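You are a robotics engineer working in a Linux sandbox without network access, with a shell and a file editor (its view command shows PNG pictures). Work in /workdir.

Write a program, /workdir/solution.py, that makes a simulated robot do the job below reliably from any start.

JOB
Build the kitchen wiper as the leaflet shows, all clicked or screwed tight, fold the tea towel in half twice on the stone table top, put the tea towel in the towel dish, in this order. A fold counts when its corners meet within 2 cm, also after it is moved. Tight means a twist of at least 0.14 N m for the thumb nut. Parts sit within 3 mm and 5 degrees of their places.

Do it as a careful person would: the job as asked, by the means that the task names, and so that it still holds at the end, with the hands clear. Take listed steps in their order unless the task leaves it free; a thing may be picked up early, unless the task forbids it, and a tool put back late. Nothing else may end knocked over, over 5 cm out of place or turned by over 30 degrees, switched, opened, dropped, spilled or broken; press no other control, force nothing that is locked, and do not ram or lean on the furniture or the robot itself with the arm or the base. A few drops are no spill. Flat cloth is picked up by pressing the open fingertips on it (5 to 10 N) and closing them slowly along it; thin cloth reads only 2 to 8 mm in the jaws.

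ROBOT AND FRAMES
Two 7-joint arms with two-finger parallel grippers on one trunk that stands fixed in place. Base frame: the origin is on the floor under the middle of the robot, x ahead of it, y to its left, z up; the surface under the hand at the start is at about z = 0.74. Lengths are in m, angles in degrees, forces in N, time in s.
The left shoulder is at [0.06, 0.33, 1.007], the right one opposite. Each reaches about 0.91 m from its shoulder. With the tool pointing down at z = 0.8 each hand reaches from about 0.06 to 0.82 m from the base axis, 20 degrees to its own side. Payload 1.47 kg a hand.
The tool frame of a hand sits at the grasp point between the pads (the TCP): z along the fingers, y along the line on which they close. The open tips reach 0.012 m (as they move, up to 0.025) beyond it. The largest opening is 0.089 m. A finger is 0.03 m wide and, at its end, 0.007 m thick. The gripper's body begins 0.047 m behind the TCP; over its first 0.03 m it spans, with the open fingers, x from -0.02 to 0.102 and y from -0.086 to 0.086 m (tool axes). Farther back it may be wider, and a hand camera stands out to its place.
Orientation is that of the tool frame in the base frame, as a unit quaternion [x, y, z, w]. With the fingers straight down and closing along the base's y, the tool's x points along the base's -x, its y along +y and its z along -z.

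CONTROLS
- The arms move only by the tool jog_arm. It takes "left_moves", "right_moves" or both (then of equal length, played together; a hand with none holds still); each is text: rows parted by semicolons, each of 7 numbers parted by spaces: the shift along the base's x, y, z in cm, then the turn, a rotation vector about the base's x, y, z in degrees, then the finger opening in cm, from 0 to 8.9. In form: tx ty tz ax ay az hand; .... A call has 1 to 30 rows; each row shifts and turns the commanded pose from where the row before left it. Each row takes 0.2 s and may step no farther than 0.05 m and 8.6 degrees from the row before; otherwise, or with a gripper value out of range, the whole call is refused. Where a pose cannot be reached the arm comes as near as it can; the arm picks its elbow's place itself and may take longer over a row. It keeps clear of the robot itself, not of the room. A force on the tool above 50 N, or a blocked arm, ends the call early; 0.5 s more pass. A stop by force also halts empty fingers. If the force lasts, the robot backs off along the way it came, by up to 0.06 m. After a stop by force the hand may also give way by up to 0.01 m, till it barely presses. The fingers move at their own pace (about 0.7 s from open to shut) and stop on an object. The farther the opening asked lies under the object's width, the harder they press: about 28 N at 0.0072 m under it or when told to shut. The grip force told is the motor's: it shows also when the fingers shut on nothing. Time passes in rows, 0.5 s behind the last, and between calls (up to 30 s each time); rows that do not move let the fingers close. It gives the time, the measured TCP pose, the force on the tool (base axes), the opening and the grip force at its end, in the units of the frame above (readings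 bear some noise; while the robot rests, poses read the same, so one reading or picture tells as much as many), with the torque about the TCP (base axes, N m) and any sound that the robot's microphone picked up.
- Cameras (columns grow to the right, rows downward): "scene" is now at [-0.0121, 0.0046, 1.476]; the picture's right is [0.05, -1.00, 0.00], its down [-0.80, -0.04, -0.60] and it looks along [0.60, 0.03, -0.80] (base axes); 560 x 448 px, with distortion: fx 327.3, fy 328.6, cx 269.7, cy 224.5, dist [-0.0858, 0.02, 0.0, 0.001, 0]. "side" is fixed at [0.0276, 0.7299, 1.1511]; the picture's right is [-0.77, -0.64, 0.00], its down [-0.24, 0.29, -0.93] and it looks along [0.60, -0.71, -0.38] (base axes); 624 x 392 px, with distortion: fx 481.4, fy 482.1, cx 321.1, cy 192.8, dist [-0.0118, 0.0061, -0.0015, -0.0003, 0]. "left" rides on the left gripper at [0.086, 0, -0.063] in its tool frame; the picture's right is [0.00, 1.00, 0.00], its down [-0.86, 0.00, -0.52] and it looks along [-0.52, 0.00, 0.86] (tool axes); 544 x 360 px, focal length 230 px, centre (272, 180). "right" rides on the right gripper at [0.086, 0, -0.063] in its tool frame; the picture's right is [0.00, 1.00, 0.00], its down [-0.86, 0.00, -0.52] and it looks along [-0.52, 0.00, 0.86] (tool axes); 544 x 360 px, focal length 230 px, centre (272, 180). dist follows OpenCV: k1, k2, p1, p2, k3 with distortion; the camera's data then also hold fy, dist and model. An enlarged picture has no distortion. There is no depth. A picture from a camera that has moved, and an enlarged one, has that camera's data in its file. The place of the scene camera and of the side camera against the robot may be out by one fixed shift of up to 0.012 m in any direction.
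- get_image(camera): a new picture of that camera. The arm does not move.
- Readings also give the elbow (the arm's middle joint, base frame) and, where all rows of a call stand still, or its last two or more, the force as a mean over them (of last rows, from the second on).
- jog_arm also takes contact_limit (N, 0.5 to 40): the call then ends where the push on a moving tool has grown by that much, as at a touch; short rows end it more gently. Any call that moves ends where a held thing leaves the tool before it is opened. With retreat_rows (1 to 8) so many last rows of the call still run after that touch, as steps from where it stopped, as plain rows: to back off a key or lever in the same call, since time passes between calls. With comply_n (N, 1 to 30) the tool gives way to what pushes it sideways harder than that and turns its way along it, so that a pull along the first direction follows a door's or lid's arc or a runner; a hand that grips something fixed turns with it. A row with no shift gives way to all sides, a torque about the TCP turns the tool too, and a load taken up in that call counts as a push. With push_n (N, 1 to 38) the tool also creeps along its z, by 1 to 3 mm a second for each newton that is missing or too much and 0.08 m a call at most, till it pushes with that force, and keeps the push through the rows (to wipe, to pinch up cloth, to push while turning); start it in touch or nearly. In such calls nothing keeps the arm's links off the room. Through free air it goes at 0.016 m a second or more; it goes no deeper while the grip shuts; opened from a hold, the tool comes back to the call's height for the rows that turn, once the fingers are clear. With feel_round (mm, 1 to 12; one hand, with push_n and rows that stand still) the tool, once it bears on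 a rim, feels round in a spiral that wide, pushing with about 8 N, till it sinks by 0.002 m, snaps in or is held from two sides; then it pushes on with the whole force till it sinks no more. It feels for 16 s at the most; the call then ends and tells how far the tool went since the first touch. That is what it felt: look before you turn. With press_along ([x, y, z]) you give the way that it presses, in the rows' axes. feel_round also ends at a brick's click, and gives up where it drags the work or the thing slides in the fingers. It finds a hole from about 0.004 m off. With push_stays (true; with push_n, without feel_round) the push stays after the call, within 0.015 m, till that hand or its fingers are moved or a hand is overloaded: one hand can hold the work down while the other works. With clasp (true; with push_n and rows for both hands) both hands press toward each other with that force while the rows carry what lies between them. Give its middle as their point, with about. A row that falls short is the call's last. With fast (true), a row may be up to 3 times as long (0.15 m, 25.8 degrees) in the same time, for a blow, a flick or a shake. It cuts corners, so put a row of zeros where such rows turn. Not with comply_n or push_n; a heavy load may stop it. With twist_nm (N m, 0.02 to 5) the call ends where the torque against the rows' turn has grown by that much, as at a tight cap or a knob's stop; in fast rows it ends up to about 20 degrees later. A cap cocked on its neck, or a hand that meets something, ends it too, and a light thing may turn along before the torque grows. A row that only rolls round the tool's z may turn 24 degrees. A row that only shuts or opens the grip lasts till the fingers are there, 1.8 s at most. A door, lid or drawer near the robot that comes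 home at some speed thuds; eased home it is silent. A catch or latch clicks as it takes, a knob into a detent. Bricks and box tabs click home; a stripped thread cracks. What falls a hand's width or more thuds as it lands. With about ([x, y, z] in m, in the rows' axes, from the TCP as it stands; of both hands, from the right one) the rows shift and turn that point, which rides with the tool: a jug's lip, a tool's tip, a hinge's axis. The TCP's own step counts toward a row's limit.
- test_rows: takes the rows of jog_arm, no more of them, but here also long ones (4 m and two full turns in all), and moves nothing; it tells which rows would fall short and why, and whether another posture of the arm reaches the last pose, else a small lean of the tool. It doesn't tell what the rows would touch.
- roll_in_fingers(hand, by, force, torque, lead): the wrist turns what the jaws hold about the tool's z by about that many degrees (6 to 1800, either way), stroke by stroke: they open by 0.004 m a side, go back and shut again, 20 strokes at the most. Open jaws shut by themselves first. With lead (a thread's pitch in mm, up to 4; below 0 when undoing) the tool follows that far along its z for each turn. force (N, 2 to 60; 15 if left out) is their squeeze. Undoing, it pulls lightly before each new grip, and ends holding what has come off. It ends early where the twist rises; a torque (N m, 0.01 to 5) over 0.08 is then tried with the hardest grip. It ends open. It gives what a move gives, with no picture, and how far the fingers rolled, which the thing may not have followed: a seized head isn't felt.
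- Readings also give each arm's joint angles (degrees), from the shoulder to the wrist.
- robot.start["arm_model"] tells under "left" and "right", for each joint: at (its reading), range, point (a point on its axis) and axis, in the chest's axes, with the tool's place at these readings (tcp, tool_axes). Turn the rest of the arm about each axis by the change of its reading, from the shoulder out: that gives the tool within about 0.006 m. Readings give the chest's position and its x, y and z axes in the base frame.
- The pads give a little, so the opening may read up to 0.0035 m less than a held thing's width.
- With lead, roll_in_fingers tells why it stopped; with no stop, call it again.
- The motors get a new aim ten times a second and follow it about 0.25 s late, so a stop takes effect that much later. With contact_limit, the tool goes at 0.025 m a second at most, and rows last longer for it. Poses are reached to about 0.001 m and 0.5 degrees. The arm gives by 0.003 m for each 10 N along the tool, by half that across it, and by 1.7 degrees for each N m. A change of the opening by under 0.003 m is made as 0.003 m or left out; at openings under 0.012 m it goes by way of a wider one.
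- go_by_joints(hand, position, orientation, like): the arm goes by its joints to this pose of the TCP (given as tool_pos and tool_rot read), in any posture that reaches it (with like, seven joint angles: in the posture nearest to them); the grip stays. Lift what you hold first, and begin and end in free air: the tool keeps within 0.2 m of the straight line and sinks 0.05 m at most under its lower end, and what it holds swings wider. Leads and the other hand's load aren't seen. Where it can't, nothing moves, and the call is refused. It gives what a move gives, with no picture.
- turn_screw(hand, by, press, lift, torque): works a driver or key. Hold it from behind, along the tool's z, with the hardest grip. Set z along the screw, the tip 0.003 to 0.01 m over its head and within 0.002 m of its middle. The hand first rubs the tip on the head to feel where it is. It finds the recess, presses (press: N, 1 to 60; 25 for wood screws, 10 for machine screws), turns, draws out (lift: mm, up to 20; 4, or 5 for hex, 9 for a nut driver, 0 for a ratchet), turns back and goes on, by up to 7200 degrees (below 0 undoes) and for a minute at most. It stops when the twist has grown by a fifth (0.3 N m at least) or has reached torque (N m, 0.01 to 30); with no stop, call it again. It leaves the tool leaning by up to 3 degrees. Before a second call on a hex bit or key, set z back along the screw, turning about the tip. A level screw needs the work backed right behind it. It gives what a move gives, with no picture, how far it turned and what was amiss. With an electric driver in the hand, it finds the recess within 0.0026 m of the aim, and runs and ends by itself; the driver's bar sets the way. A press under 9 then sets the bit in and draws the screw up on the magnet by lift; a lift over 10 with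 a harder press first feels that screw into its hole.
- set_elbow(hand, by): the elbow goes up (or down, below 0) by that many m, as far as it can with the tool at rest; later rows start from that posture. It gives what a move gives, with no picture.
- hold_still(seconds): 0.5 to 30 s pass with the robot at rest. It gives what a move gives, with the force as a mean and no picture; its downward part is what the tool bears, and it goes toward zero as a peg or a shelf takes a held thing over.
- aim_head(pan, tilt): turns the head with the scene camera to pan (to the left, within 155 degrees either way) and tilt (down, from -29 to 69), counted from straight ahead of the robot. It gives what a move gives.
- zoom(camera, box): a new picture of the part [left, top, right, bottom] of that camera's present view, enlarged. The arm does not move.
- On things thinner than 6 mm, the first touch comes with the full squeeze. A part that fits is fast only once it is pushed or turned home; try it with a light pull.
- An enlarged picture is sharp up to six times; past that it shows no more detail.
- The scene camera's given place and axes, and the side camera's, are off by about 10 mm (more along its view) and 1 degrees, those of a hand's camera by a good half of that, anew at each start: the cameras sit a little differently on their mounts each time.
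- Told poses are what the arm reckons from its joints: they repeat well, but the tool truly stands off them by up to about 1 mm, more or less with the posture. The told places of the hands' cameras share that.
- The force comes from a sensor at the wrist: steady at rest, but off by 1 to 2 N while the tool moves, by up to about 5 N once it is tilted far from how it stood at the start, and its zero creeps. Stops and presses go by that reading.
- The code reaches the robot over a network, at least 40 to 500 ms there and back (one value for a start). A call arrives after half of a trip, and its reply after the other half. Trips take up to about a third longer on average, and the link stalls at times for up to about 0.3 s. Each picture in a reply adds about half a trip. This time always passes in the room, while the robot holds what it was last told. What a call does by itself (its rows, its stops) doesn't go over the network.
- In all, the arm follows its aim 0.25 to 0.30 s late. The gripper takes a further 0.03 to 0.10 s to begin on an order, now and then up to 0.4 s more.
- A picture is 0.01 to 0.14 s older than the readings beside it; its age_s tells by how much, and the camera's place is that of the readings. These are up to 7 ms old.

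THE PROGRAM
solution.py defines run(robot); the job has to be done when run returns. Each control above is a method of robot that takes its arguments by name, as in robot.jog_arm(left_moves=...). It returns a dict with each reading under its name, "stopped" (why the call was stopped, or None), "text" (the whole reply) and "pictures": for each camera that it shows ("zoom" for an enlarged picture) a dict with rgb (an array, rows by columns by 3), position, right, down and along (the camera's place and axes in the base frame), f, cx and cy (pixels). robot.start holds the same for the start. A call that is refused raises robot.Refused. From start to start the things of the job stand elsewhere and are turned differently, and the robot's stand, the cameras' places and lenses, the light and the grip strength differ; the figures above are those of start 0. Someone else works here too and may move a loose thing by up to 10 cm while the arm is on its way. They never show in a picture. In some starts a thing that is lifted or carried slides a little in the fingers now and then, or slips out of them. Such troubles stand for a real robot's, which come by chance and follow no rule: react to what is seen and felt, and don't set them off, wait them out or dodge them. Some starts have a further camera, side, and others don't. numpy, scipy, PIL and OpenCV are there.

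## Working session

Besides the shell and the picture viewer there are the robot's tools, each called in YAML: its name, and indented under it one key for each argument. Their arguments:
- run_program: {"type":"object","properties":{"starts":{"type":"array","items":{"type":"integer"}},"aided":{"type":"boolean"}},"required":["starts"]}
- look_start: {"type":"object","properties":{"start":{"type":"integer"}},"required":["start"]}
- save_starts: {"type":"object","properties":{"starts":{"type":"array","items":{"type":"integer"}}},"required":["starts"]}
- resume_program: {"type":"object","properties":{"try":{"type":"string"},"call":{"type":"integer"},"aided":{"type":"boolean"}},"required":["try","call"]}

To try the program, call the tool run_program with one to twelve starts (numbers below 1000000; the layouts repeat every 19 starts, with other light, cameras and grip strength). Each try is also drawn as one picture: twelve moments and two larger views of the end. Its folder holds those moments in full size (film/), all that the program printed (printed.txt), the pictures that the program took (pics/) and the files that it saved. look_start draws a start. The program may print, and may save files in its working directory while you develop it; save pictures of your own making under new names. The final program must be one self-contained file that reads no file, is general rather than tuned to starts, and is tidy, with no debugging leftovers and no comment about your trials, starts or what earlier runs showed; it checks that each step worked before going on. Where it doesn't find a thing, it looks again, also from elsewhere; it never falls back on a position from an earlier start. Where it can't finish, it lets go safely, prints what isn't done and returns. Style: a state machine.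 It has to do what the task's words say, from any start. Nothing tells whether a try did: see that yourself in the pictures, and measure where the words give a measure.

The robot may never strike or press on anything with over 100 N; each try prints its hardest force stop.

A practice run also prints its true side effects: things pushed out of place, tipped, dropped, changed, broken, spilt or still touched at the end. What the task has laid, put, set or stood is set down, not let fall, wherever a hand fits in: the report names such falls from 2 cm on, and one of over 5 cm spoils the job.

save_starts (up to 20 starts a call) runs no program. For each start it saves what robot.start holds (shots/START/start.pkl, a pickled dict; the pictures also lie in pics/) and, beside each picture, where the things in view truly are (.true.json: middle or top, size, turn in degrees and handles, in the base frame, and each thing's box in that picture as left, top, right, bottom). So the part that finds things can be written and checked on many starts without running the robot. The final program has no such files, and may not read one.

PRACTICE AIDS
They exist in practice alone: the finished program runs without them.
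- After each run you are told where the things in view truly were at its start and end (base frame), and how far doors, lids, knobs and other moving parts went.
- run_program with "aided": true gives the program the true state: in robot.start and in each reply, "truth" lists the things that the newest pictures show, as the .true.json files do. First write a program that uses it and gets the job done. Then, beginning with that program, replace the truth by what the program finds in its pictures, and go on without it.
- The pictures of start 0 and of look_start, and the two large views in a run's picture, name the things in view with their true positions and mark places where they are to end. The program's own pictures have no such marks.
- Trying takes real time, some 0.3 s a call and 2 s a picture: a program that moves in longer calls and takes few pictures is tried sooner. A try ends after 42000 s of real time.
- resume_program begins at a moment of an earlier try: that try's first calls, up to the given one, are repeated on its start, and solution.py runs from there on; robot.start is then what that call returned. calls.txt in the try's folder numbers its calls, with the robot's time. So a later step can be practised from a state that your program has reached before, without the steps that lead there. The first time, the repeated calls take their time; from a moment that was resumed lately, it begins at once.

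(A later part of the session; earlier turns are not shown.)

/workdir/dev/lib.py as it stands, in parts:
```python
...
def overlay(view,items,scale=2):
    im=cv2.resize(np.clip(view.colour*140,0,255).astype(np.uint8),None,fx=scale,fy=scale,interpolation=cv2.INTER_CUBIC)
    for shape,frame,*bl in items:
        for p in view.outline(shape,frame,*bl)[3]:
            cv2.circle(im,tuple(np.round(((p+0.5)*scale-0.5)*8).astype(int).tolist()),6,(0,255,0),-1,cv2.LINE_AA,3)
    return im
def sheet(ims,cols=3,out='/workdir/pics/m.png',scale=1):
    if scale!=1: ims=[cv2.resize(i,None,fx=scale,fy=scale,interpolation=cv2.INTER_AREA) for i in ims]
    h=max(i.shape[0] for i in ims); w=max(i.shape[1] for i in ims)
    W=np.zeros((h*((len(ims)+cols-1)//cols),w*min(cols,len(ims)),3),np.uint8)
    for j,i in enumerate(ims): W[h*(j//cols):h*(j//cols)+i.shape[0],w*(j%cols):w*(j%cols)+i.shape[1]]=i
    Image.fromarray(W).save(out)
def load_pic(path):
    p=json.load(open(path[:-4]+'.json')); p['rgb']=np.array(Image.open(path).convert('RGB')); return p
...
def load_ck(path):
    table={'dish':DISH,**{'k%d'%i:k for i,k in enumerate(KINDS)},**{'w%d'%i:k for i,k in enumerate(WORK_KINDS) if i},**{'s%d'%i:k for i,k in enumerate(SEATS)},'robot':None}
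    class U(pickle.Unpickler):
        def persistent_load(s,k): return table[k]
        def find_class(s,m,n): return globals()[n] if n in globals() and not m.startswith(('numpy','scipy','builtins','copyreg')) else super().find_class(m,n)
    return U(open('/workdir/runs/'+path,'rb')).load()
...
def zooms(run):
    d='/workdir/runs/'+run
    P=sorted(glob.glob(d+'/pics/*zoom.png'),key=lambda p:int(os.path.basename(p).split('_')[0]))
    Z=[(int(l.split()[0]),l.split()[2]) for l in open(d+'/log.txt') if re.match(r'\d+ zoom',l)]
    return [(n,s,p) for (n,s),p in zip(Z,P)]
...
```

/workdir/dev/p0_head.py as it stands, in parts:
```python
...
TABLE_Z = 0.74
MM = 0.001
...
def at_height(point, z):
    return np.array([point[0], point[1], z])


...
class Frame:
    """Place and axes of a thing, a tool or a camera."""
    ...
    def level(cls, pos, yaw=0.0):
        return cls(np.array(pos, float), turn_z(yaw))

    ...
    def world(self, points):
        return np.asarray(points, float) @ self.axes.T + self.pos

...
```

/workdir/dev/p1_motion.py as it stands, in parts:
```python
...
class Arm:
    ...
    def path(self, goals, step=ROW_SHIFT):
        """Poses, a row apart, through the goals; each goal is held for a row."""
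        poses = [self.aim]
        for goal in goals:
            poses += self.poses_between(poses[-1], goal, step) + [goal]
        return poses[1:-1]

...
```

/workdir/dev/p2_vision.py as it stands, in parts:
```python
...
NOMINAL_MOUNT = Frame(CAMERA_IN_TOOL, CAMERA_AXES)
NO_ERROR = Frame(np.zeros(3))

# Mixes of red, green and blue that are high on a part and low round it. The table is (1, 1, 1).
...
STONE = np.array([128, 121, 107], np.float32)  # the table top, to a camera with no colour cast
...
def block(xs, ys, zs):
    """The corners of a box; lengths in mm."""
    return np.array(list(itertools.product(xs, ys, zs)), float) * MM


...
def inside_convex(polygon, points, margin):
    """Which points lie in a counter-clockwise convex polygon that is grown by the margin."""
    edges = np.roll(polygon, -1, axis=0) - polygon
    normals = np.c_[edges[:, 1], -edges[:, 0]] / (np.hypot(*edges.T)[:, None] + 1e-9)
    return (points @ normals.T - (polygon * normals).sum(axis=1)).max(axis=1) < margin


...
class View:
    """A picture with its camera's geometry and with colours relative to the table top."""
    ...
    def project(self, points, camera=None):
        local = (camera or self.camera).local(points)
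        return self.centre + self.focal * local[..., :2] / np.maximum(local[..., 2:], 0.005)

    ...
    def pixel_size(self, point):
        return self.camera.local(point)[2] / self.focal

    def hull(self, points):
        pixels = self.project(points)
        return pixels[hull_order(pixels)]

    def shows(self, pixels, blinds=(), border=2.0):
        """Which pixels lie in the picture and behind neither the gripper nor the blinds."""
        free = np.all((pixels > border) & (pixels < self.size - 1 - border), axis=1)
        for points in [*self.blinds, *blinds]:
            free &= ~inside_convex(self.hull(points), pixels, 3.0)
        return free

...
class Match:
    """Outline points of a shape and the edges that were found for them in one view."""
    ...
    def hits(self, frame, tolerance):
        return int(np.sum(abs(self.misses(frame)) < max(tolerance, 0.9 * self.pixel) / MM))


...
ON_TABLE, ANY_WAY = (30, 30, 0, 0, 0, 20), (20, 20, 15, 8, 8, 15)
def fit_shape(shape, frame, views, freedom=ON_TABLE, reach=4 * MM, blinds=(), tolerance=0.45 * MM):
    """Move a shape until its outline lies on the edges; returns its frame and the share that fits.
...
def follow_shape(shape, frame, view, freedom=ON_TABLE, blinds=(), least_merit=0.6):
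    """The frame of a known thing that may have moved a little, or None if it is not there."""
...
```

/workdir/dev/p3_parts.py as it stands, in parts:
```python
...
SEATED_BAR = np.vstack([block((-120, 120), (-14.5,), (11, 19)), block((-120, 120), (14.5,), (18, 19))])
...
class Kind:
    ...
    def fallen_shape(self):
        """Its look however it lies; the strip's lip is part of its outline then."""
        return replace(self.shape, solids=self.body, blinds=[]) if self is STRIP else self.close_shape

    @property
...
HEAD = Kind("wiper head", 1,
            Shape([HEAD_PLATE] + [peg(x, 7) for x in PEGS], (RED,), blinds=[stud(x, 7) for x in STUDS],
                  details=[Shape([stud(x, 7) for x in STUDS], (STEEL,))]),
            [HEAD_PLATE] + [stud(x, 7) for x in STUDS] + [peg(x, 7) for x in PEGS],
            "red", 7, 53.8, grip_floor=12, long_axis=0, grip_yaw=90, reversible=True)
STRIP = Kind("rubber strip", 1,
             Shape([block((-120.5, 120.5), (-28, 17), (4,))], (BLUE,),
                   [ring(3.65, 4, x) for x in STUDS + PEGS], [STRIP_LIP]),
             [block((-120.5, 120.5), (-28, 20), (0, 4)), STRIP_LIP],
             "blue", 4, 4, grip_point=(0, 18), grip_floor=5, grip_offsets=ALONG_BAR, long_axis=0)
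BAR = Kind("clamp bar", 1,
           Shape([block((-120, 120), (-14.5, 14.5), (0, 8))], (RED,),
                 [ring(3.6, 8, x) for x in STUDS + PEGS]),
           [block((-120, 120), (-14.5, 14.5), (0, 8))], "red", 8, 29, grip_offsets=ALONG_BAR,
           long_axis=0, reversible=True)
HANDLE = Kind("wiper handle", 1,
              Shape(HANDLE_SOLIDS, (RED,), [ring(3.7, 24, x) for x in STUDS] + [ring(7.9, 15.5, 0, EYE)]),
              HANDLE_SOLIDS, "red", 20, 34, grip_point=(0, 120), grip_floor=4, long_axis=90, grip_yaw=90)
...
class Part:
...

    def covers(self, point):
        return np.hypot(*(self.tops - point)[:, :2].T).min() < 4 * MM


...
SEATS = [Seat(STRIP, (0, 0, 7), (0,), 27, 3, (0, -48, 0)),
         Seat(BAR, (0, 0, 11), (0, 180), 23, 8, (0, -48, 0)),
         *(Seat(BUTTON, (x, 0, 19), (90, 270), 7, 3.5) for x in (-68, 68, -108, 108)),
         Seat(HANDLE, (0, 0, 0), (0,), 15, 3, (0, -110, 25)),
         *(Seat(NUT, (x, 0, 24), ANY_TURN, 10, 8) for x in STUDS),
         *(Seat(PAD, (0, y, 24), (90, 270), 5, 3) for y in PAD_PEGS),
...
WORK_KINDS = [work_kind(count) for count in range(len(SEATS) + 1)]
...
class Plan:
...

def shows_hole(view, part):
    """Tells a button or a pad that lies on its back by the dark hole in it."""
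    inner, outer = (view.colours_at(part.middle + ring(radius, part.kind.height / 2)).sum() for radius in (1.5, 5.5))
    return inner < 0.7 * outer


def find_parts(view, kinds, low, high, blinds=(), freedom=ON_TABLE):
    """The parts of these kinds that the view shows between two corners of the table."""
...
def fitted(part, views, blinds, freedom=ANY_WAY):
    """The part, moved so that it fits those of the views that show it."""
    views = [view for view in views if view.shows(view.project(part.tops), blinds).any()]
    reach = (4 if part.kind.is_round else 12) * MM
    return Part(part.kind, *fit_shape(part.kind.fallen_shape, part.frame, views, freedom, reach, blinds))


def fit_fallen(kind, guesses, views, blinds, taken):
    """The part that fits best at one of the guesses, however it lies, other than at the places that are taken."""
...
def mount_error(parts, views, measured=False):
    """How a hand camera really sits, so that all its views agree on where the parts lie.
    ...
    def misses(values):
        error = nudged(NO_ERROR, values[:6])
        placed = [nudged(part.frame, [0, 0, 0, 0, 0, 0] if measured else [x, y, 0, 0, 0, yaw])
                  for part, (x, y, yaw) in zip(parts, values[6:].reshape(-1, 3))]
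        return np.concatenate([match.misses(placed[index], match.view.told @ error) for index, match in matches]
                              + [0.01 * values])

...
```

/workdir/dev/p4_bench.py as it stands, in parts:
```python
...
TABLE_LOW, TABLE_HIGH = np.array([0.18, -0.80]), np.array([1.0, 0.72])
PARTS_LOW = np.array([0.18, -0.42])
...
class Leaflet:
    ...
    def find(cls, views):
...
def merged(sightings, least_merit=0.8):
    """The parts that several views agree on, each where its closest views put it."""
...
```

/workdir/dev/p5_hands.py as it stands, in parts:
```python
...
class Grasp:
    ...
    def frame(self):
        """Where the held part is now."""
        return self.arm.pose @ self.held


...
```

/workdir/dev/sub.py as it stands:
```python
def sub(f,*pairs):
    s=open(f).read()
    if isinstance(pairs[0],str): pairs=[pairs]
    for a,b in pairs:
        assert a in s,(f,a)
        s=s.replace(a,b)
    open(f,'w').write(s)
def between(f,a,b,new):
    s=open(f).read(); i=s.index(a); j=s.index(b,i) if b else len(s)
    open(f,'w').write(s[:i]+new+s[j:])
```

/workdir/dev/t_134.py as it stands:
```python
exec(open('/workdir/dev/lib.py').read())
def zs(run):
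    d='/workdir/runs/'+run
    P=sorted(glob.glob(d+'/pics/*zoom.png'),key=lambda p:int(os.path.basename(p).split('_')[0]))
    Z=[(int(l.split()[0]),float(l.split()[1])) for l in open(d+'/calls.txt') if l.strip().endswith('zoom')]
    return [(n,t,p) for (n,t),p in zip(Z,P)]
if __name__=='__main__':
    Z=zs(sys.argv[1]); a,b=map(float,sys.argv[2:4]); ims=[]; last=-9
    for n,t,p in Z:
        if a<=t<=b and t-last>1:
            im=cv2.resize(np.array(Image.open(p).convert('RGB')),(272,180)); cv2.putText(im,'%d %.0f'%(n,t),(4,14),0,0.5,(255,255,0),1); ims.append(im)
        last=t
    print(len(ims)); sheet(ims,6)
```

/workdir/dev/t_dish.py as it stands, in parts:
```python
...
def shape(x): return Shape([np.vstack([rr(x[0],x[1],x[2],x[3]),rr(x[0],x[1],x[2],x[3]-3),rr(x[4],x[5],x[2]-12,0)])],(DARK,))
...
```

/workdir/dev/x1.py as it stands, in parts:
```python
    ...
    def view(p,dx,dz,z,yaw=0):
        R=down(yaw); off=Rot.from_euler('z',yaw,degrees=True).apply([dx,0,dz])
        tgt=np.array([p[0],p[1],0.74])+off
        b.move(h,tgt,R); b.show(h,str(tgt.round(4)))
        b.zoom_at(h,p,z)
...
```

View /workdir/pics/m.png

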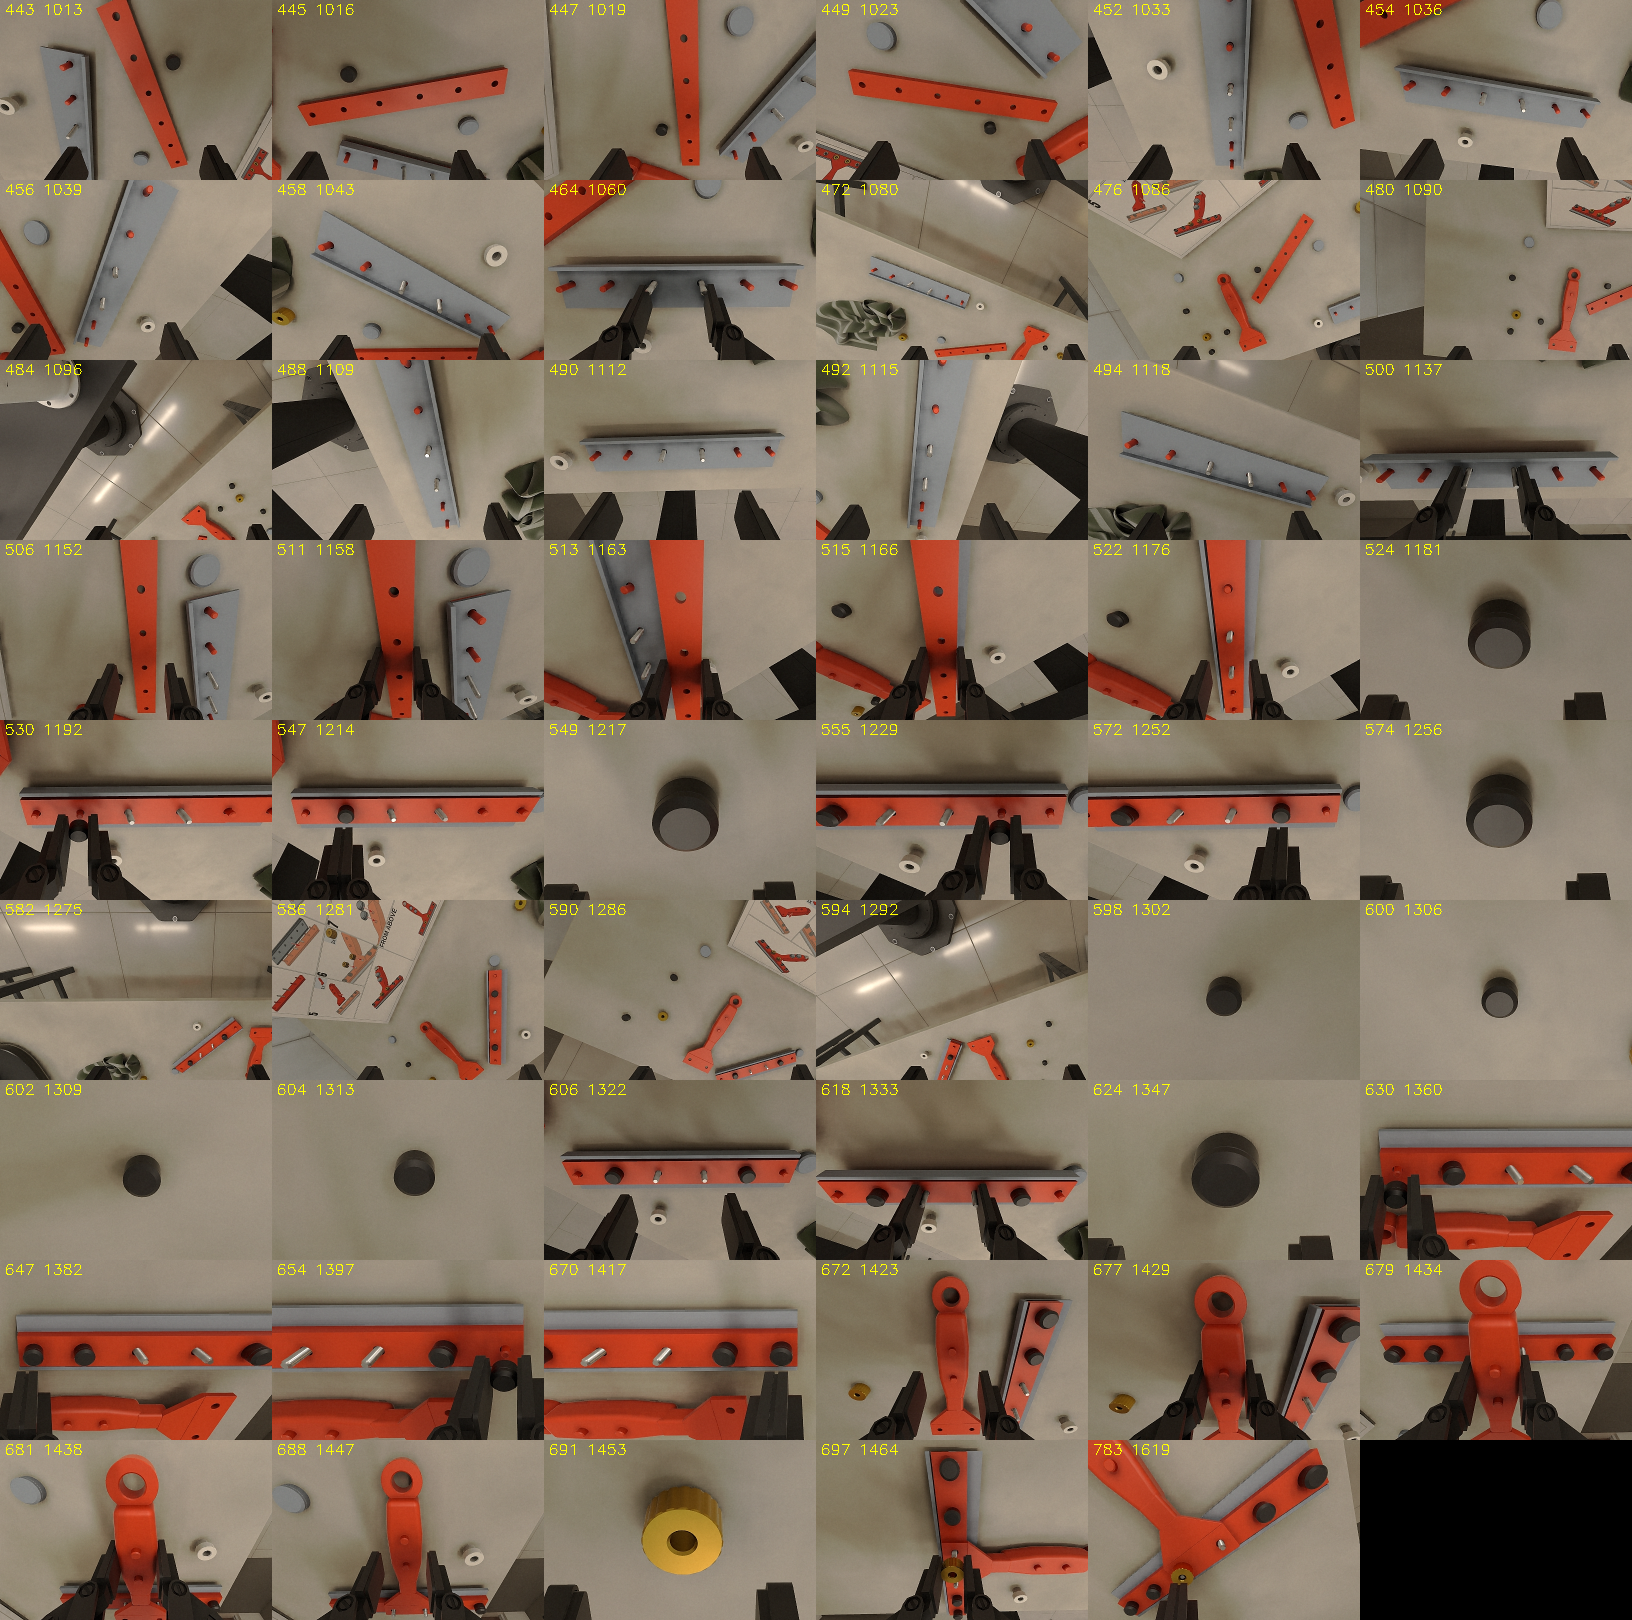

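```bash
cd /workdir/dev; sed -i 's/(272,180))/(204,135))/; s/sheet(ims,6)/sheet(ims,9)/; s/0,0.5,(255/0,0.45,(255/' t_134.py; python3 t_134.py 074_start134 85 1000
```

```text
106
```

View /workdir/pics/m.png

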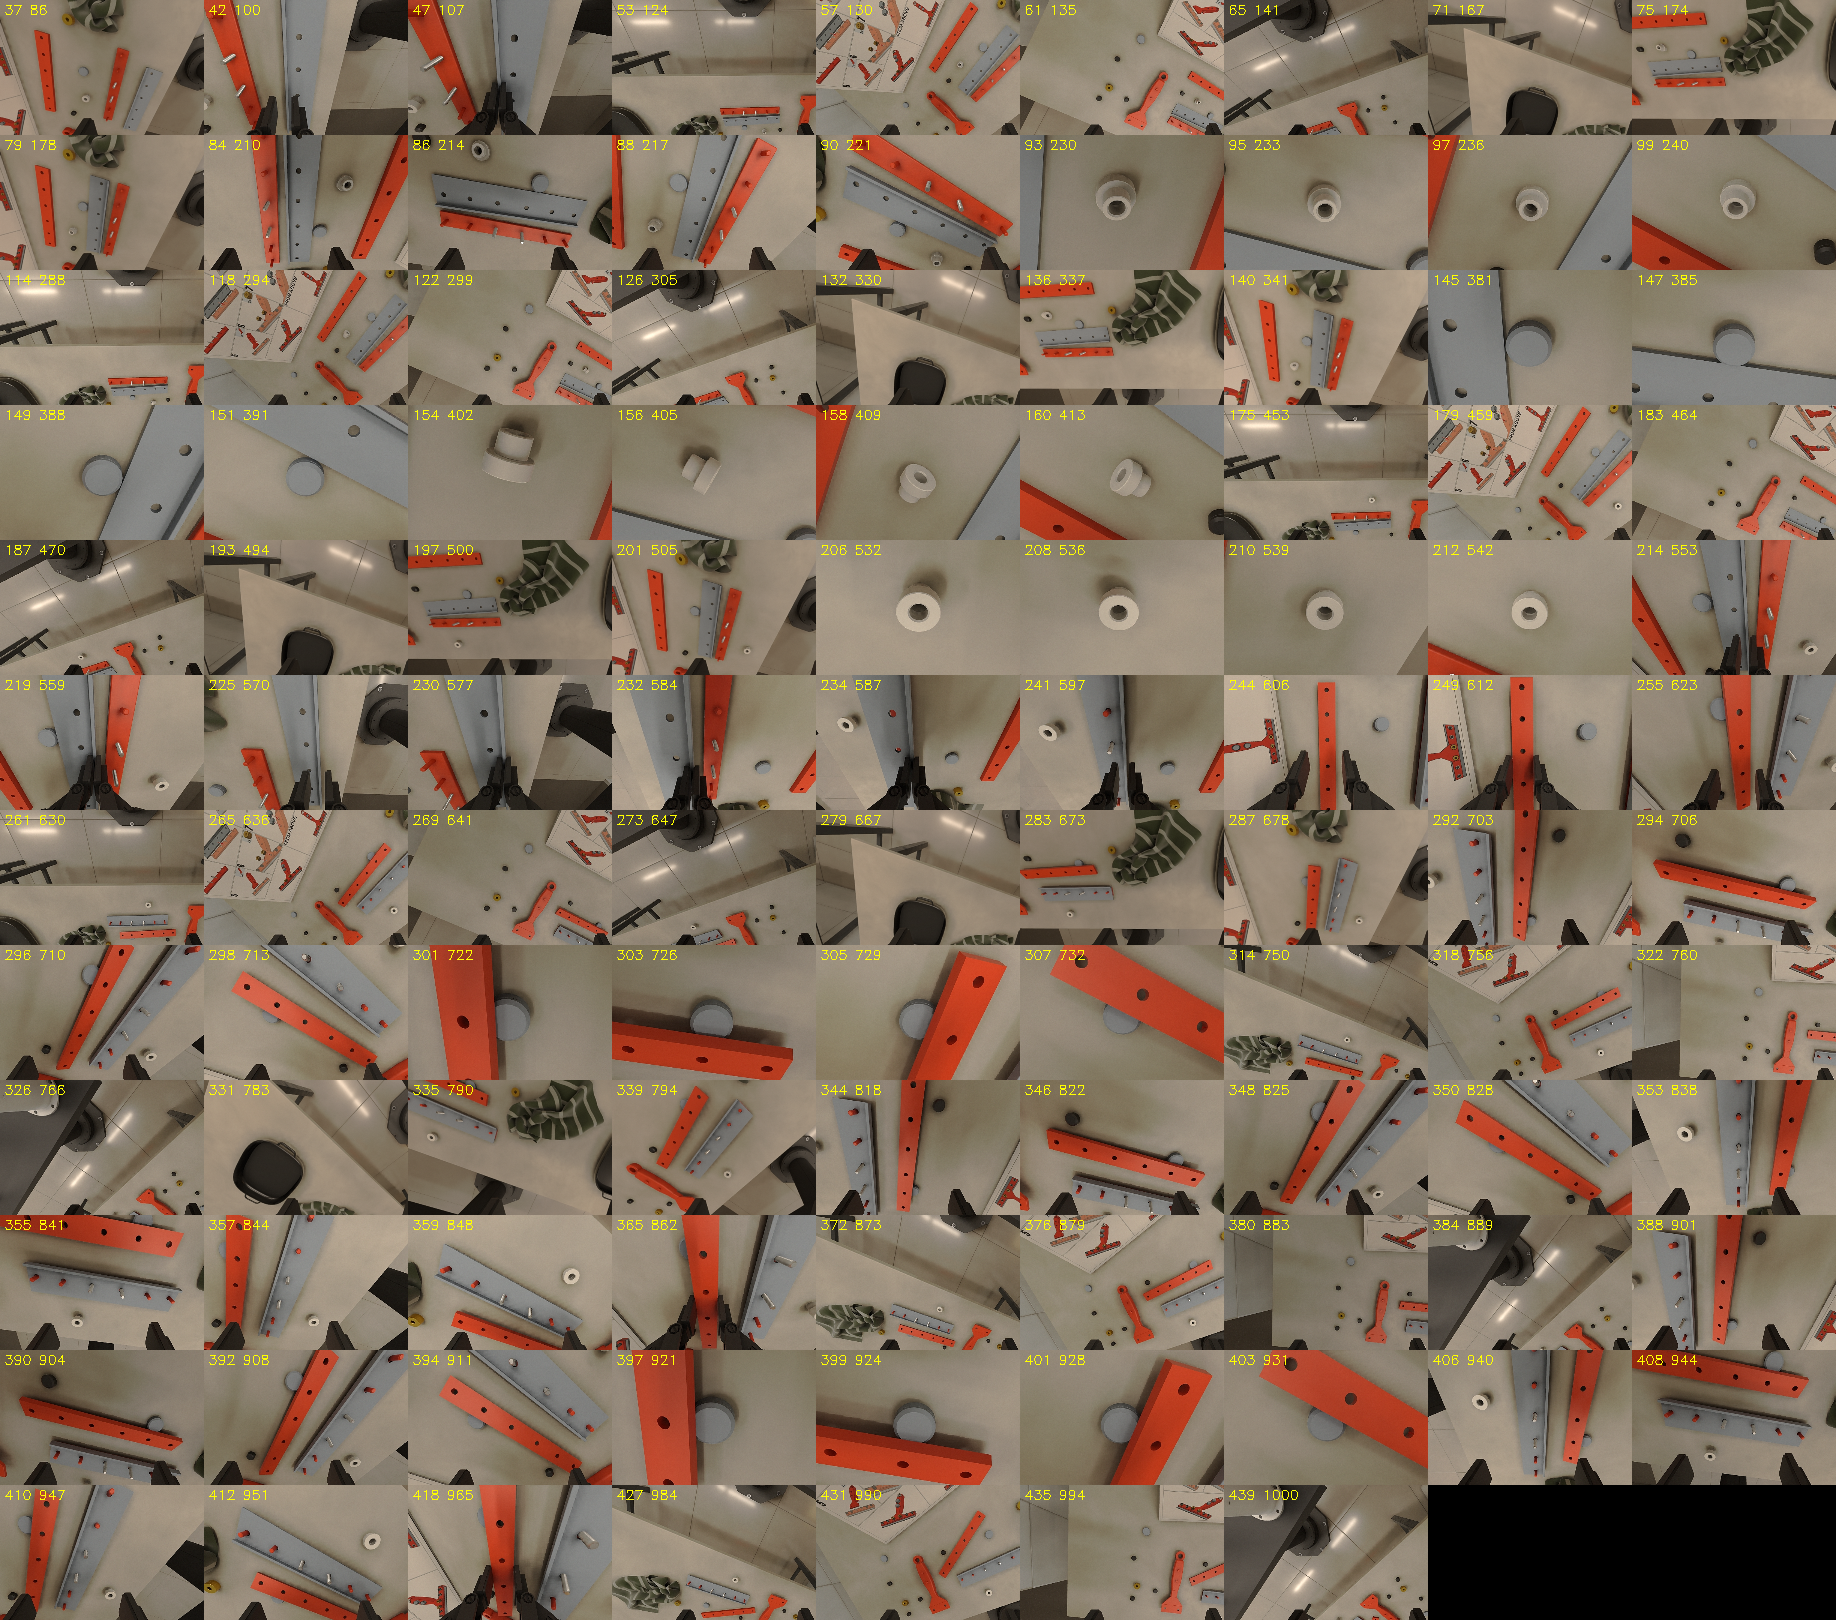

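```bash
cd /workdir/dev; sed -n 1,75p p4_bench.py; cat > t_134b.py <<'E'
exec(open('/workdir/dev/t_134.py').read().split("if __name__")[0])
run='074_start134'; Z=zs(run)
stone=STONE
def V(a,b,e=NO_ERROR): return [View(load_pic(p),e,0.0888,stone) for n,t,p in Z if a<=n<=b]
def sight(views,kinds,fr=ON_TABLE): return [(p,v.pixel_size(p.middle)) for v in views for p in find_parts(v,kinds,(0.44,PARTS_LOW[1]),TABLE_HIGH,(),fr)]
vs=V(1,18); rough=merged(sight(vs,(HANDLE,BAR,HEAD),(30,30,15,0,0,20)))
rough=[Part(p.kind,Frame.level(at_height(p.frame.pos,TABLE_Z),p.frame.yaw)) for p in rough]
e=mount_error(rough,vs); rough=merged(sight(V(1,18,e),(HANDLE,BAR,HEAD))); e=mount_error(rough,V(1,18,e)+V(19,26,e)*2); print(e.pos*1000)
K=WORK_KINDS[1]
for tour,close in (((261,276),None),((261,290),None),((314,329),None),((314,342),(353,359)),((372,387),(406,412)),((427,442),(452,458)),((472,487),(488,494))):
    S=sight(V(*tour,e),[K]); print(tour,[(p.frame.pos[:2].round(3).tolist(),round(p.frame.yaw),round(p.merit,2),round(px*1000,2)) for p,px in S])
    M=merged(S,0.6); print('  merged',[(p.frame.pos,round(p.frame.yaw)) for p in M])
    if close and M:
        cv=V(*close,e)
        for turn in (0,180):
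            f=M[0].frame@Frame.level([0,0,0],turn)
            a=fitted(Part(K,f),cv,()); b=fitted(Part(K,f),cv,(),ON_TABLE); c=fit_fallen(K,[f],cv,(),[])
            print('   ',round(f.yaw),'free',round(a.merit,2),a.frame.pos,round(a.frame.tilt,1),'flat',round(b.merit,2),b.frame.pos,'fallen',round(c.merit,2),c.lies_flat,round(c.frame.tilt,1))
E
python3 t_134b.py
```

```text
# ---------------------------------------------------------------- the table and its other things

TABLE_LOW, TABLE_HIGH = np.array([0.18, -0.80]), np.array([1.0, 0.72])
PARTS_LOW = np.array([0.18, -0.42])
LEAFLET_WIDTH, LEAFLET_HEIGHT = 0.42, 0.30


class Eye:
    """A hand camera, with what is known of its mount and of its colours."""

    def __init__(self, arm):
        self.arm, self.error = arm, NO_ERROR
        view = View(arm.body.robot.start["pictures"][arm.side], opening=arm.width)
        self.size, self.focal = view.size.astype(float), view.focal
        top = list(itertools.product(np.arange(0.46, 0.8, 0.01), np.arange(-0.5, 0.5, 0.01), [TABLE_Z]))
        self.stone = np.median([STONE, *view.colours_at(top) * view.white], axis=0)

    def take(self, box):
        reply = self.arm.body.call("zoom", camera=self.arm.side, box=[round(side) for side in box])
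        return View(reply["pictures"]["zoom"], self.error, self.arm.width, self.stone)

    def look(self, points, margin=0.01):
        """An enlarged picture of the points and of a margin round them."""
        camera = self.arm.pose @ NOMINAL_MOUNT @ self.error
        offsets = block((-1, 1), (-1, 1), (0,)) / MM * margin
        local = camera.local((np.asarray(points)[:, None] + offsets).reshape(-1, 3))
        pixels = np.clip(self.size / 2 + self.focal * local[:, :2] / np.maximum(local[:, 2:], 0.01), 0, self.size)
        half = self.size / 2 * max(0.17, *np.ptp(pixels, axis=0) / self.size)
        middle = np.clip((pixels.min(axis=0) + pixels.max(axis=0)) / 2, half, self.size - half)
        return self.take([*(middle - half), *(middle + half)])

    def look_round(self):
        """Three enlarged pictures that cover what the open fingers leave free."""
        boxes = ((0, 0, 0.55, 0.7), (0.45, 0, 1, 0.7), (0.22, 0.33, 0.78, 1))
        return [self.take(np.tile(self.size, 2) * box) for box in boxes]

    def corrected(self, views):
        return [View(view.picture, self.error, view.opening, self.stone) for view in views]


def raised_points(views):
    """Points in space, from the features that two views from different places share."""
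    sift, points = cv2.SIFT_create(contrastThreshold=0.02), []
    features = [sift.detectAndCompute(np.clip(view.colour[..., 1] * 140, 0, 255).astype(np.uint8), None)
                for view in views]
    for (a, (keys_a, codes_a)), (b, (keys_b, codes_b)) in itertools.combinations(zip(views, features), 2):
        if distance(a.camera.pos, b.camera.pos) < 0.05 or min(len(keys_a), len(keys_b)) < 2:
            continue
        points += [meeting_point(a.camera.pos, a.rays(keys_a[best.queryIdx].pt), b.camera.pos, b.rays(keys_b[best.trainIdx].pt))
                   for best, second in cv2.BFMatcher().knnMatch(codes_a, codes_b, 2) if best.distance < 0.8 * second.distance]
    return np.reshape([point for point in points if point is not None], (-1, 3))


@dataclass
class Leaflet:
    """The leaning sheet. Its frame lies on its lower edge, with x pointing away from the robot."""

    foot: Frame
    slope: float

    @classmethod
    def find(cls, views):
        points = raised_points(views) - TABLE_Z * UP
        points = points[(points[:, 2] > 0.03) & (points[:, 2] < 0.4) & (abs(points[:, 0] - 0.8) < 0.4)]
        if len(points) < 30:
            raise Setback("the leaflet was not found")
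        terms = np.c_[np.ones(len(points)), points[:, 1:]]
        plane = [np.median(points[:, 0]), 0, 0]
        for scale in (0.02, 0.004):
            plane = optimize.least_squares(lambda plane: terms @ plane - points[:, 0], plane,
                                           loss="cauchy", f_scale=scale).x
        y = np.median(points[abs(terms @ plane - points[:, 0]) < 4 * MM, 1])
        foot = Frame.level([plane[0] + plane[1] * y, y, TABLE_Z], -math.degrees(math.atan(plane[1])))
[ 9.8467 -0.1881 -2.0516]
(261, 276) [([0.579, 0.059], -89, 0.98, np.float64(1.52)), ([0.579, 0.059], -89, 0.97, np.float64(1.52)), ([0.579, 0.059], -89, 0.97, np.float64(1.46)), ([0.579, 0.059], -89, 0.83, np.float64(1.2)), ([0.58, 0.059], -89, 0.74, np.float64(1.2)), ([0.58, 0.059], -89, 0.89, np.float64(1.15)), ([0.58, 0.06], -89, 0.56, np.float64(1.47))]
  merged [(array([0.5792, 0.0586, 0.74  ]), -89)]
(261, 290) [([0.579, 0.059], -89, 0.98, np.float64(1.52)), ([0.579, 0.059], -89, 0.97, np.float64(1.52)), ([0.579, 0.059], -89, 0.97, np.float64(1.46)), ([0.579, 0.059], -89, 0.83, np.float64(1.2)), ([0.58, 0.059], -89, 0.74, np.float64(1.2)), ([0.58, 0.059], -89, 0.89, np.float64(1.15)), ([0.58, 0.06], -89, 0.56, np.float64(1.47)), ([0.559, 0.044], 91, 0.91, np.float64(1.1)), ([0.559, 0.044], 91, 0.92, np.float64(1.1)), ([0.56, 0.027], 91, 0.92, np.float64(1.03))]
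  merged [(array([0.5792, 0.0586, 0.74  ]), -89)]
(314, 329) [([0.58, 0.058], -89, 0.96, np.float64(1.48)), ([0.579, 0.058], -89, 1.0, np.float64(1.48)), ([0.58, 0.058], -89, 0.98, np.float64(1.41)), ([0.58, 0.059], -88, 0.71, np.float64(1.25)), ([0.58, 0.059], -89, 0.64, np.float64(1.25)), ([0.579, 0.059], -88, 0.77, np.float64(1.2)), ([0.58, 0.059], -89, 0.52, np.float64(1.35)), ([0.579, 0.059], -89, 0.94, np.float64(1.78))]
  merged [(array([0.5795, 0.0584, 0.74  ]), -89)]
(314, 342) [([0.58, 0.058], -89, 0.96, np.float64(1.48)), ([0.579, 0.058], -89, 1.0, np.float64(1.48)), ([0.58, 0.058], -89, 0.98, np.float64(1.41)), ([0.58, 0.059], -88, 0.71, np.float64(1.25)), ([0.58, 0.059], -89, 0.64, np.float64(1.25)), ([0.579, 0.059], -88, 0.77, np.float64(1.2)), ([0.58, 0.059], -89, 0.52, np.float64(1.35)), ([0.579, 0.059], -89, 0.94, np.float64(1.78)), ([0.567, 0.041], 91, 0.91, np.float64(0.99)), ([0.567, 0.041], 91, 1.0, np.float64(0.99)), ([0.574, 0.037], -89, 0.9, np.float64(0.93))]
  merged [(array([0.5795, 0.0584, 0.74  ]), -89)]
    -89 free 0.69 [0.579  0.0583 0.7396] 0.6 flat 0.68 [0.5791 0.0583 0.74  ] fallen 0.68 True 0.0
    91 free 0.14 [0.5768 0.0583 0.7399] 6.6 flat 0.14 [0.5753 0.0583 0.74  ] fallen 0.73 False 18.1
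(372, 387) [([0.579, 0.058], -89, 0.99, np.float64(1.48)), ([0.579, 0.059], -89, 0.99, np.float64(1.48)), ([0.579, 0.059], -89, 0.99, np.float64(1.42)), ([0.58, 0.059], -89, 0.57, np.float64(1.25)), ([0.58, 0.059], -89, 0.57, np.float64(1.25)), ([0.579, 0.059], -88, 0.74, np.float64(1.2)), ([0.58, 0.059], -89, 0.52, np.float64(1.35)), ([0.579, 0.059], -89, 0.95, np.float64(1.79))]
  merged [(array([0.5794, 0.0586, 0.74  ]), -89)]
    -89 free 0.69 [0.579  0.0585 0.7395] 0.9 flat 0.62 [0.5792 0.0584 0.74  ] fallen 0.68 True 0.0
    91 free 0.17 [0.5762 0.0583 0.7402] 8.1 flat 0.12 [0.5754 0.0584 0.74  ] fallen 0.8 False 18.5
(427, 442) [([0.58, 0.058], -89, 0.98, np.float64(1.48)), ([0.579, 0.058], -89, 1.0, np.float64(1.48)), ([0.579, 0.059], -89, 0.99, np.float64(1.42)), ([0.579, 0.059], -88, 0.72, np.float64(1.25)), ([0.58, 0.059], -89, 0.69, np.float64(1.25)), ([0.579, 0.059], -88, 0.79, np.float64(1.19)), ([0.58, 0.06], -89, 0.54, np.float64(1.35)), ([0.579, 0.059], -89, 0.92, np.float64(1.78))]
  merged [(array([0.5792, 0.0585, 0.74  ]), -89)]
    -89 free 0.7 [0.579  0.0583 0.7395] 0.6 flat 0.64 [0.5791 0.0583 0.74  ] fallen 0.7 True 0.0
    91 free 0.18 [0.5762 0.0581 0.7401] 7.9 flat 0.14 [0.5755 0.0586 0.74  ] fallen 0.8 False 18.1
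(472, 487) [([0.508, -0.056], -90, 0.98, np.float64(1.3)), ([0.508, -0.056], -90, 0.99, np.float64(1.25)), ([0.509, -0.056], -90, 0.54, np.float64(1.21)), ([0.499, -0.056], 90, 0.55, np.float64(1.16)), ([0.509, -0.056], -90, 0.93, np.float64(1.83))]
  merged [(array([ 0.5083, -0.0561,  0.74  ]), -90)]
    -90 free 0.73 [ 0.5083 -0.056   0.7396] 0.1 flat 0.77 [ 0.5083 -0.056   0.74  ] fallen 0.73 True 0.0
    90 free 0.16 [ 0.5058 -0.0558  0.7399] 6.4 flat 0.03 [ 0.5082 -0.056   0.74  ] fallen 0.7 False 17.9
```

```bash
cd /workdir/dev; cat > e.py <<'E'
from sub import *
sub('p3_parts.py','''        """Its look however it lies; the strip's lip is part of its outline then."""
        return replace(self.shape, solids=self.body, blinds=[]) if self is STRIP else self.close_shape
''','''        """Its look however it lies; the strip's lip and sides are part of its outline then."""
        if self is WORK_KINDS[1]:
            return replace(self.shape, solids=SEATS[0].solids)
        return replace(self.shape, solids=self.body, blinds=[]) if self is STRIP else self.close_shape
''')
sub('p3_parts.py','''    def covers(self, point):
''','''    def facing_as_before(self, frame):
        """A new frame for the part; if its outline is the same either way round, the one that is turned less."""
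        is_reversed = self.kind.reversible and frame.axes[:, 0] @ self.frame.axes[:, 0] < 0
        return frame @ HALF_TURN if is_reversed else frame

    def covers(self, point):
''')
sub('p3_parts.py','''def shows_hole(view, part):''','''def blade_balance(view, frame, blinds):
    """Which way round the strip lies under the clamp bar: near 1 as it would at this frame, near -1 the other way."""
    pixels = view.project(frame.world(block(range(-114, 115, 4), range(-45, 46), (11,))))
    pixels = pixels[view.shows(pixels, [*blinds, frame.world(SEATED_BAR)])]
    red, _, blue = cv2.blur(view.colour, (3, 3))[tuple(pixels.round().astype(int).T[::-1])].T
    this, other = (np.any([inside_convex(view.hull(way.world(solid)), pixels, 0) for solid in SEATS[0].solids], axis=0)
                   for way in (frame, frame @ HALF_TURN))
    agrees = ((blue > 1.08 * red) == this)[this != other]
    return np.sum(2 * agrees - 1) / (len(agrees) + 100)


def shows_hole(view, part):''')
sub('p2_vision.py','''NO_ERROR = Frame(np.zeros(3))
''','''NO_ERROR, HALF_TURN = Frame(np.zeros(3)), Frame.level([0, 0, 0], 180)
''')
E
python3 e.py; python3 t_134b.py | grep -E "^    "; grep -n "Frame.level(\[0, 0, 0\], 180)" p*.py | cut -c1-150
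cat > t_blade.py <<'E'
exec(open('/workdir/dev/lib.py').read())
log=lambda *a:None
import multiprocessing as mp
def one(run):
    d='/workdir/runs/'+run; out=[]
    if not os.path.exists(d+'/log.txt'): return out
    Z={n:(s,p) for n,s,p in zooms(run)}; g={'l':0.0888,'r':0.0888}; job=None; st=''
    for l in open(d+'/log.txt'):
        w=l.split()
        if l.startswith('SETBACK') and job and 2<=job.builder.step<=6: break
        if l.startswith('CHECKPOINT') and w[2]=='plan':
            try: job=load_ck(run+'/ck%04d.pkl'%int(w[1]))
            except Exception as e: return out
            if job.builder.step>6: break
        if l.startswith('STATE'): st=w[1]
        m=re.match(r'\d+ t\S+ \S+ ([lr]) .* g (\S+) ',l)
        if m: g[m[1]]=float(m[2])
        if re.match(r'\d+ zoom',l) and job and 2<=job.builder.step<=6 and st in('fit_part','next_step','move_work') and int(w[0]) in Z:
            s,p=Z[int(w[0])]; eye=job.hands.eyes[getattr(job.body,s)]; v=View(load_pic(p),eye.error,g[s[0]],eye.stone); W=job.bench.work
            if job.builder.step==6 and st=='next_step': continue
            f=follow_shape(W.kind.shape,W.frame,v,least_merit=0.45)
            if f is not None: out.append((blade_balance(v,f,()),run,int(w[0]),st,job.builder.step,p))
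    return out
if __name__=='__main__':
    runs=[os.path.basename(d) for r in sys.argv[1:] for d in glob.glob('/workdir/runs/%s_start*'%r)]
    R=sorted(x for o in mp.Pool(8).map(one,runs) for x in o); b=np.array([x[0] for x in R]); print(len(R),len({x[1] for x in R}),np.percentile(b,[0,1,5,25,50,75,100]).round(2))
    for x in R[:12]: print(round(x[0],2),*x[1:5])
    sheet([cv2.resize(np.array(Image.open(x[5]).convert('RGB')),(272,180)) for x in R[:12]],4)
E
nproc; OMP_NUM_THREADS=1 timeout 550 python3 t_blade.py 069 070 072 073
```

```text
    -89 free 0.62 [0.579  0.0583 0.7396] 0.5 flat 0.56 [0.5792 0.0583 0.74  ] fallen 0.63 True 0.0
    91 free 0.18 [0.5768 0.0583 0.7399] 6.7 flat 0.03 [0.5792 0.0582 0.74  ] fallen 0.65 False 25.4
    -89 free 0.68 [0.5791 0.0585 0.7395] 0.6 flat 0.57 [0.5793 0.0584 0.74  ] fallen 0.68 True 0.0
    91 free 0.24 [0.5762 0.0583 0.7402] 8.1 flat 0.02 [0.5793 0.0584 0.74  ] fallen 0.57 False 24.9
    -89 free 0.65 [0.579  0.0583 0.7394] 0.5 flat 0.54 [0.5792 0.0582 0.74  ] fallen 0.66 True 0.0
    91 free 0.28 [0.5761 0.0581 0.7402] 8.1 flat 0.03 [0.5792 0.0582 0.74  ] fallen 0.6 False 24.5
    -90 free 0.69 [ 0.5084 -0.056   0.7396] 0.2 flat 0.65 [ 0.5083 -0.056   0.74  ] fallen 0.69 True 0.0
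    90 free 0.22 [ 0.5058 -0.0559  0.7399] 6.4 flat 0.04 [ 0.5082 -0.056   0.74  ] fallen 0.2 False 6.4
p2_vision.py:7:NO_ERROR, HALF_TURN = Frame(np.zeros(3)), Frame.level([0, 0, 0], 180)
p5_hands.py:200:            return new.frame @ Frame.level([0, 0, 0], 180)
p6_wiper.py:333:            for pose in (tool, tool @ Frame.level([0, 0, 0], 180)):
2
624 47 [-0.16 -0.14 -0.11  0.07  0.72  0.78  0.86]
-0.16 069_start64 98 fit_part 2
-0.16 069_start73 85 fit_part 2
-0.16 070_start82 109 fit_part 3
-0.15 070_start90 98 fit_part 2
-0.15 072_start107 121 fit_part 3
-0.15 072_start114 121 fit_part 3
-0.15 070_start76 96 fit_part 2
-0.14 069_start73 161 fit_part 5
-0.14 072_start114 96 fit_part 2
-0.14 069_start64 146 fit_part 4
-0.14 072_start110 96 fit_part 2
-0.14 072_start116 109 fit_part 3
```

View /workdir/pics/m.png

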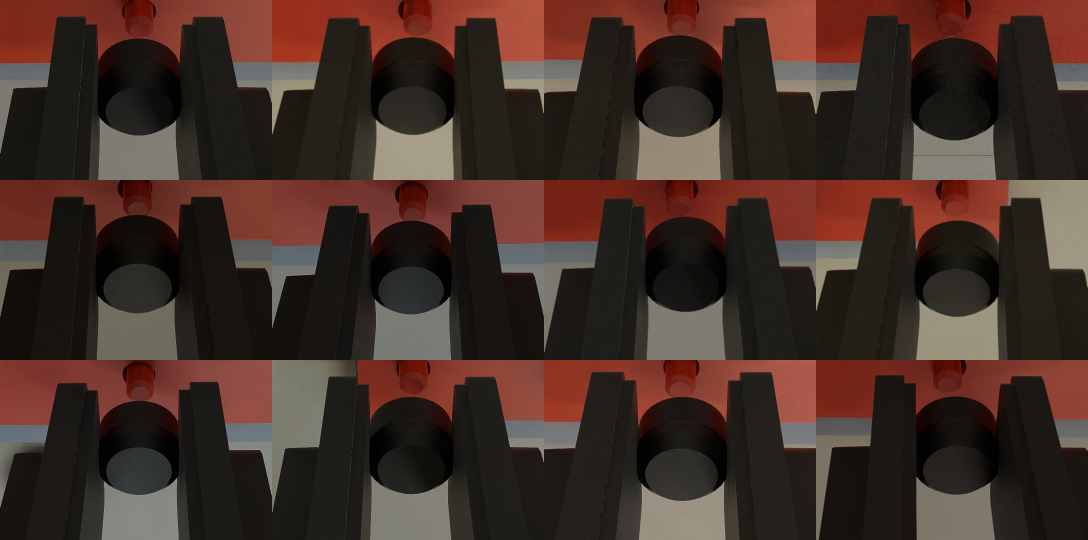

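```bash
cd /workdir/dev; sed -i "s/if job.builder.step==6 and st=='next_step': continue/if (job.builder.step==6 and st=='next_step') or v.focal>600: continue/" t_blade.py; OMP_NUM_THREADS=1 timeout 550 python3 t_blade.py 069 070 072 073; cp ../pics/m.png ../pics/m1.png
cat > t_134c.py <<'E'
exec(open('/workdir/dev/t_134b.py').read().split("for tour,close")[0])
cv=V(406,412,e); f=Frame.level([0.5792,0.0584,0.74],-89); f=fit_shape(K.shape,f,cv)[0]
ims=[]
for v in cv:
    m=Match.find(v,K.fallen_shape,f,0.7*MM); im=overlay(v,[],1)
    for p,q,ms in zip(v.project(f.world(m.points)),m.targets,m.misses(f)): cv2.circle(im,tuple(p.round().astype(int).tolist()),1,(0,255,0) if abs(ms)<max(0.45,0.9*m.pixel/MM) else (255,0,255),-1)
    ims.append(im); print(m.sought,len(m.points),m.hits(f,0.45*MM),im.shape)
sheet(ims,2,scale=min(1,600/ims[0].shape[1]))
E
python3 t_134c.py
```

```text
438 47 [0.43 0.54 0.63 0.71 0.76 0.8  0.86]
0.43 070_start93 180 fit_part 5
0.47 073_start126 97 fit_part 2
0.51 073_start130 179 move_work 6
0.51 073_start126 122 fit_part 3
0.54 073_start126 165 next_step 4
0.54 073_start126 140 next_step 3
0.57 073_start126 148 fit_part 4
0.57 070_start93 192 fit_part 5
0.57 073_start126 114 next_step 2
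0.57 072_start115 172 fit_part 5
0.58 069_start75 173 fit_part 5
0.58 073_start119 155 next_step 4
[ 9.8467 -0.1881 -2.0516]
79 79 72 (360, 544, 3)
84 82 62 (360, 544, 3)
76 75 61 (360, 544, 3)
157 156 37 (360, 544, 3)
```

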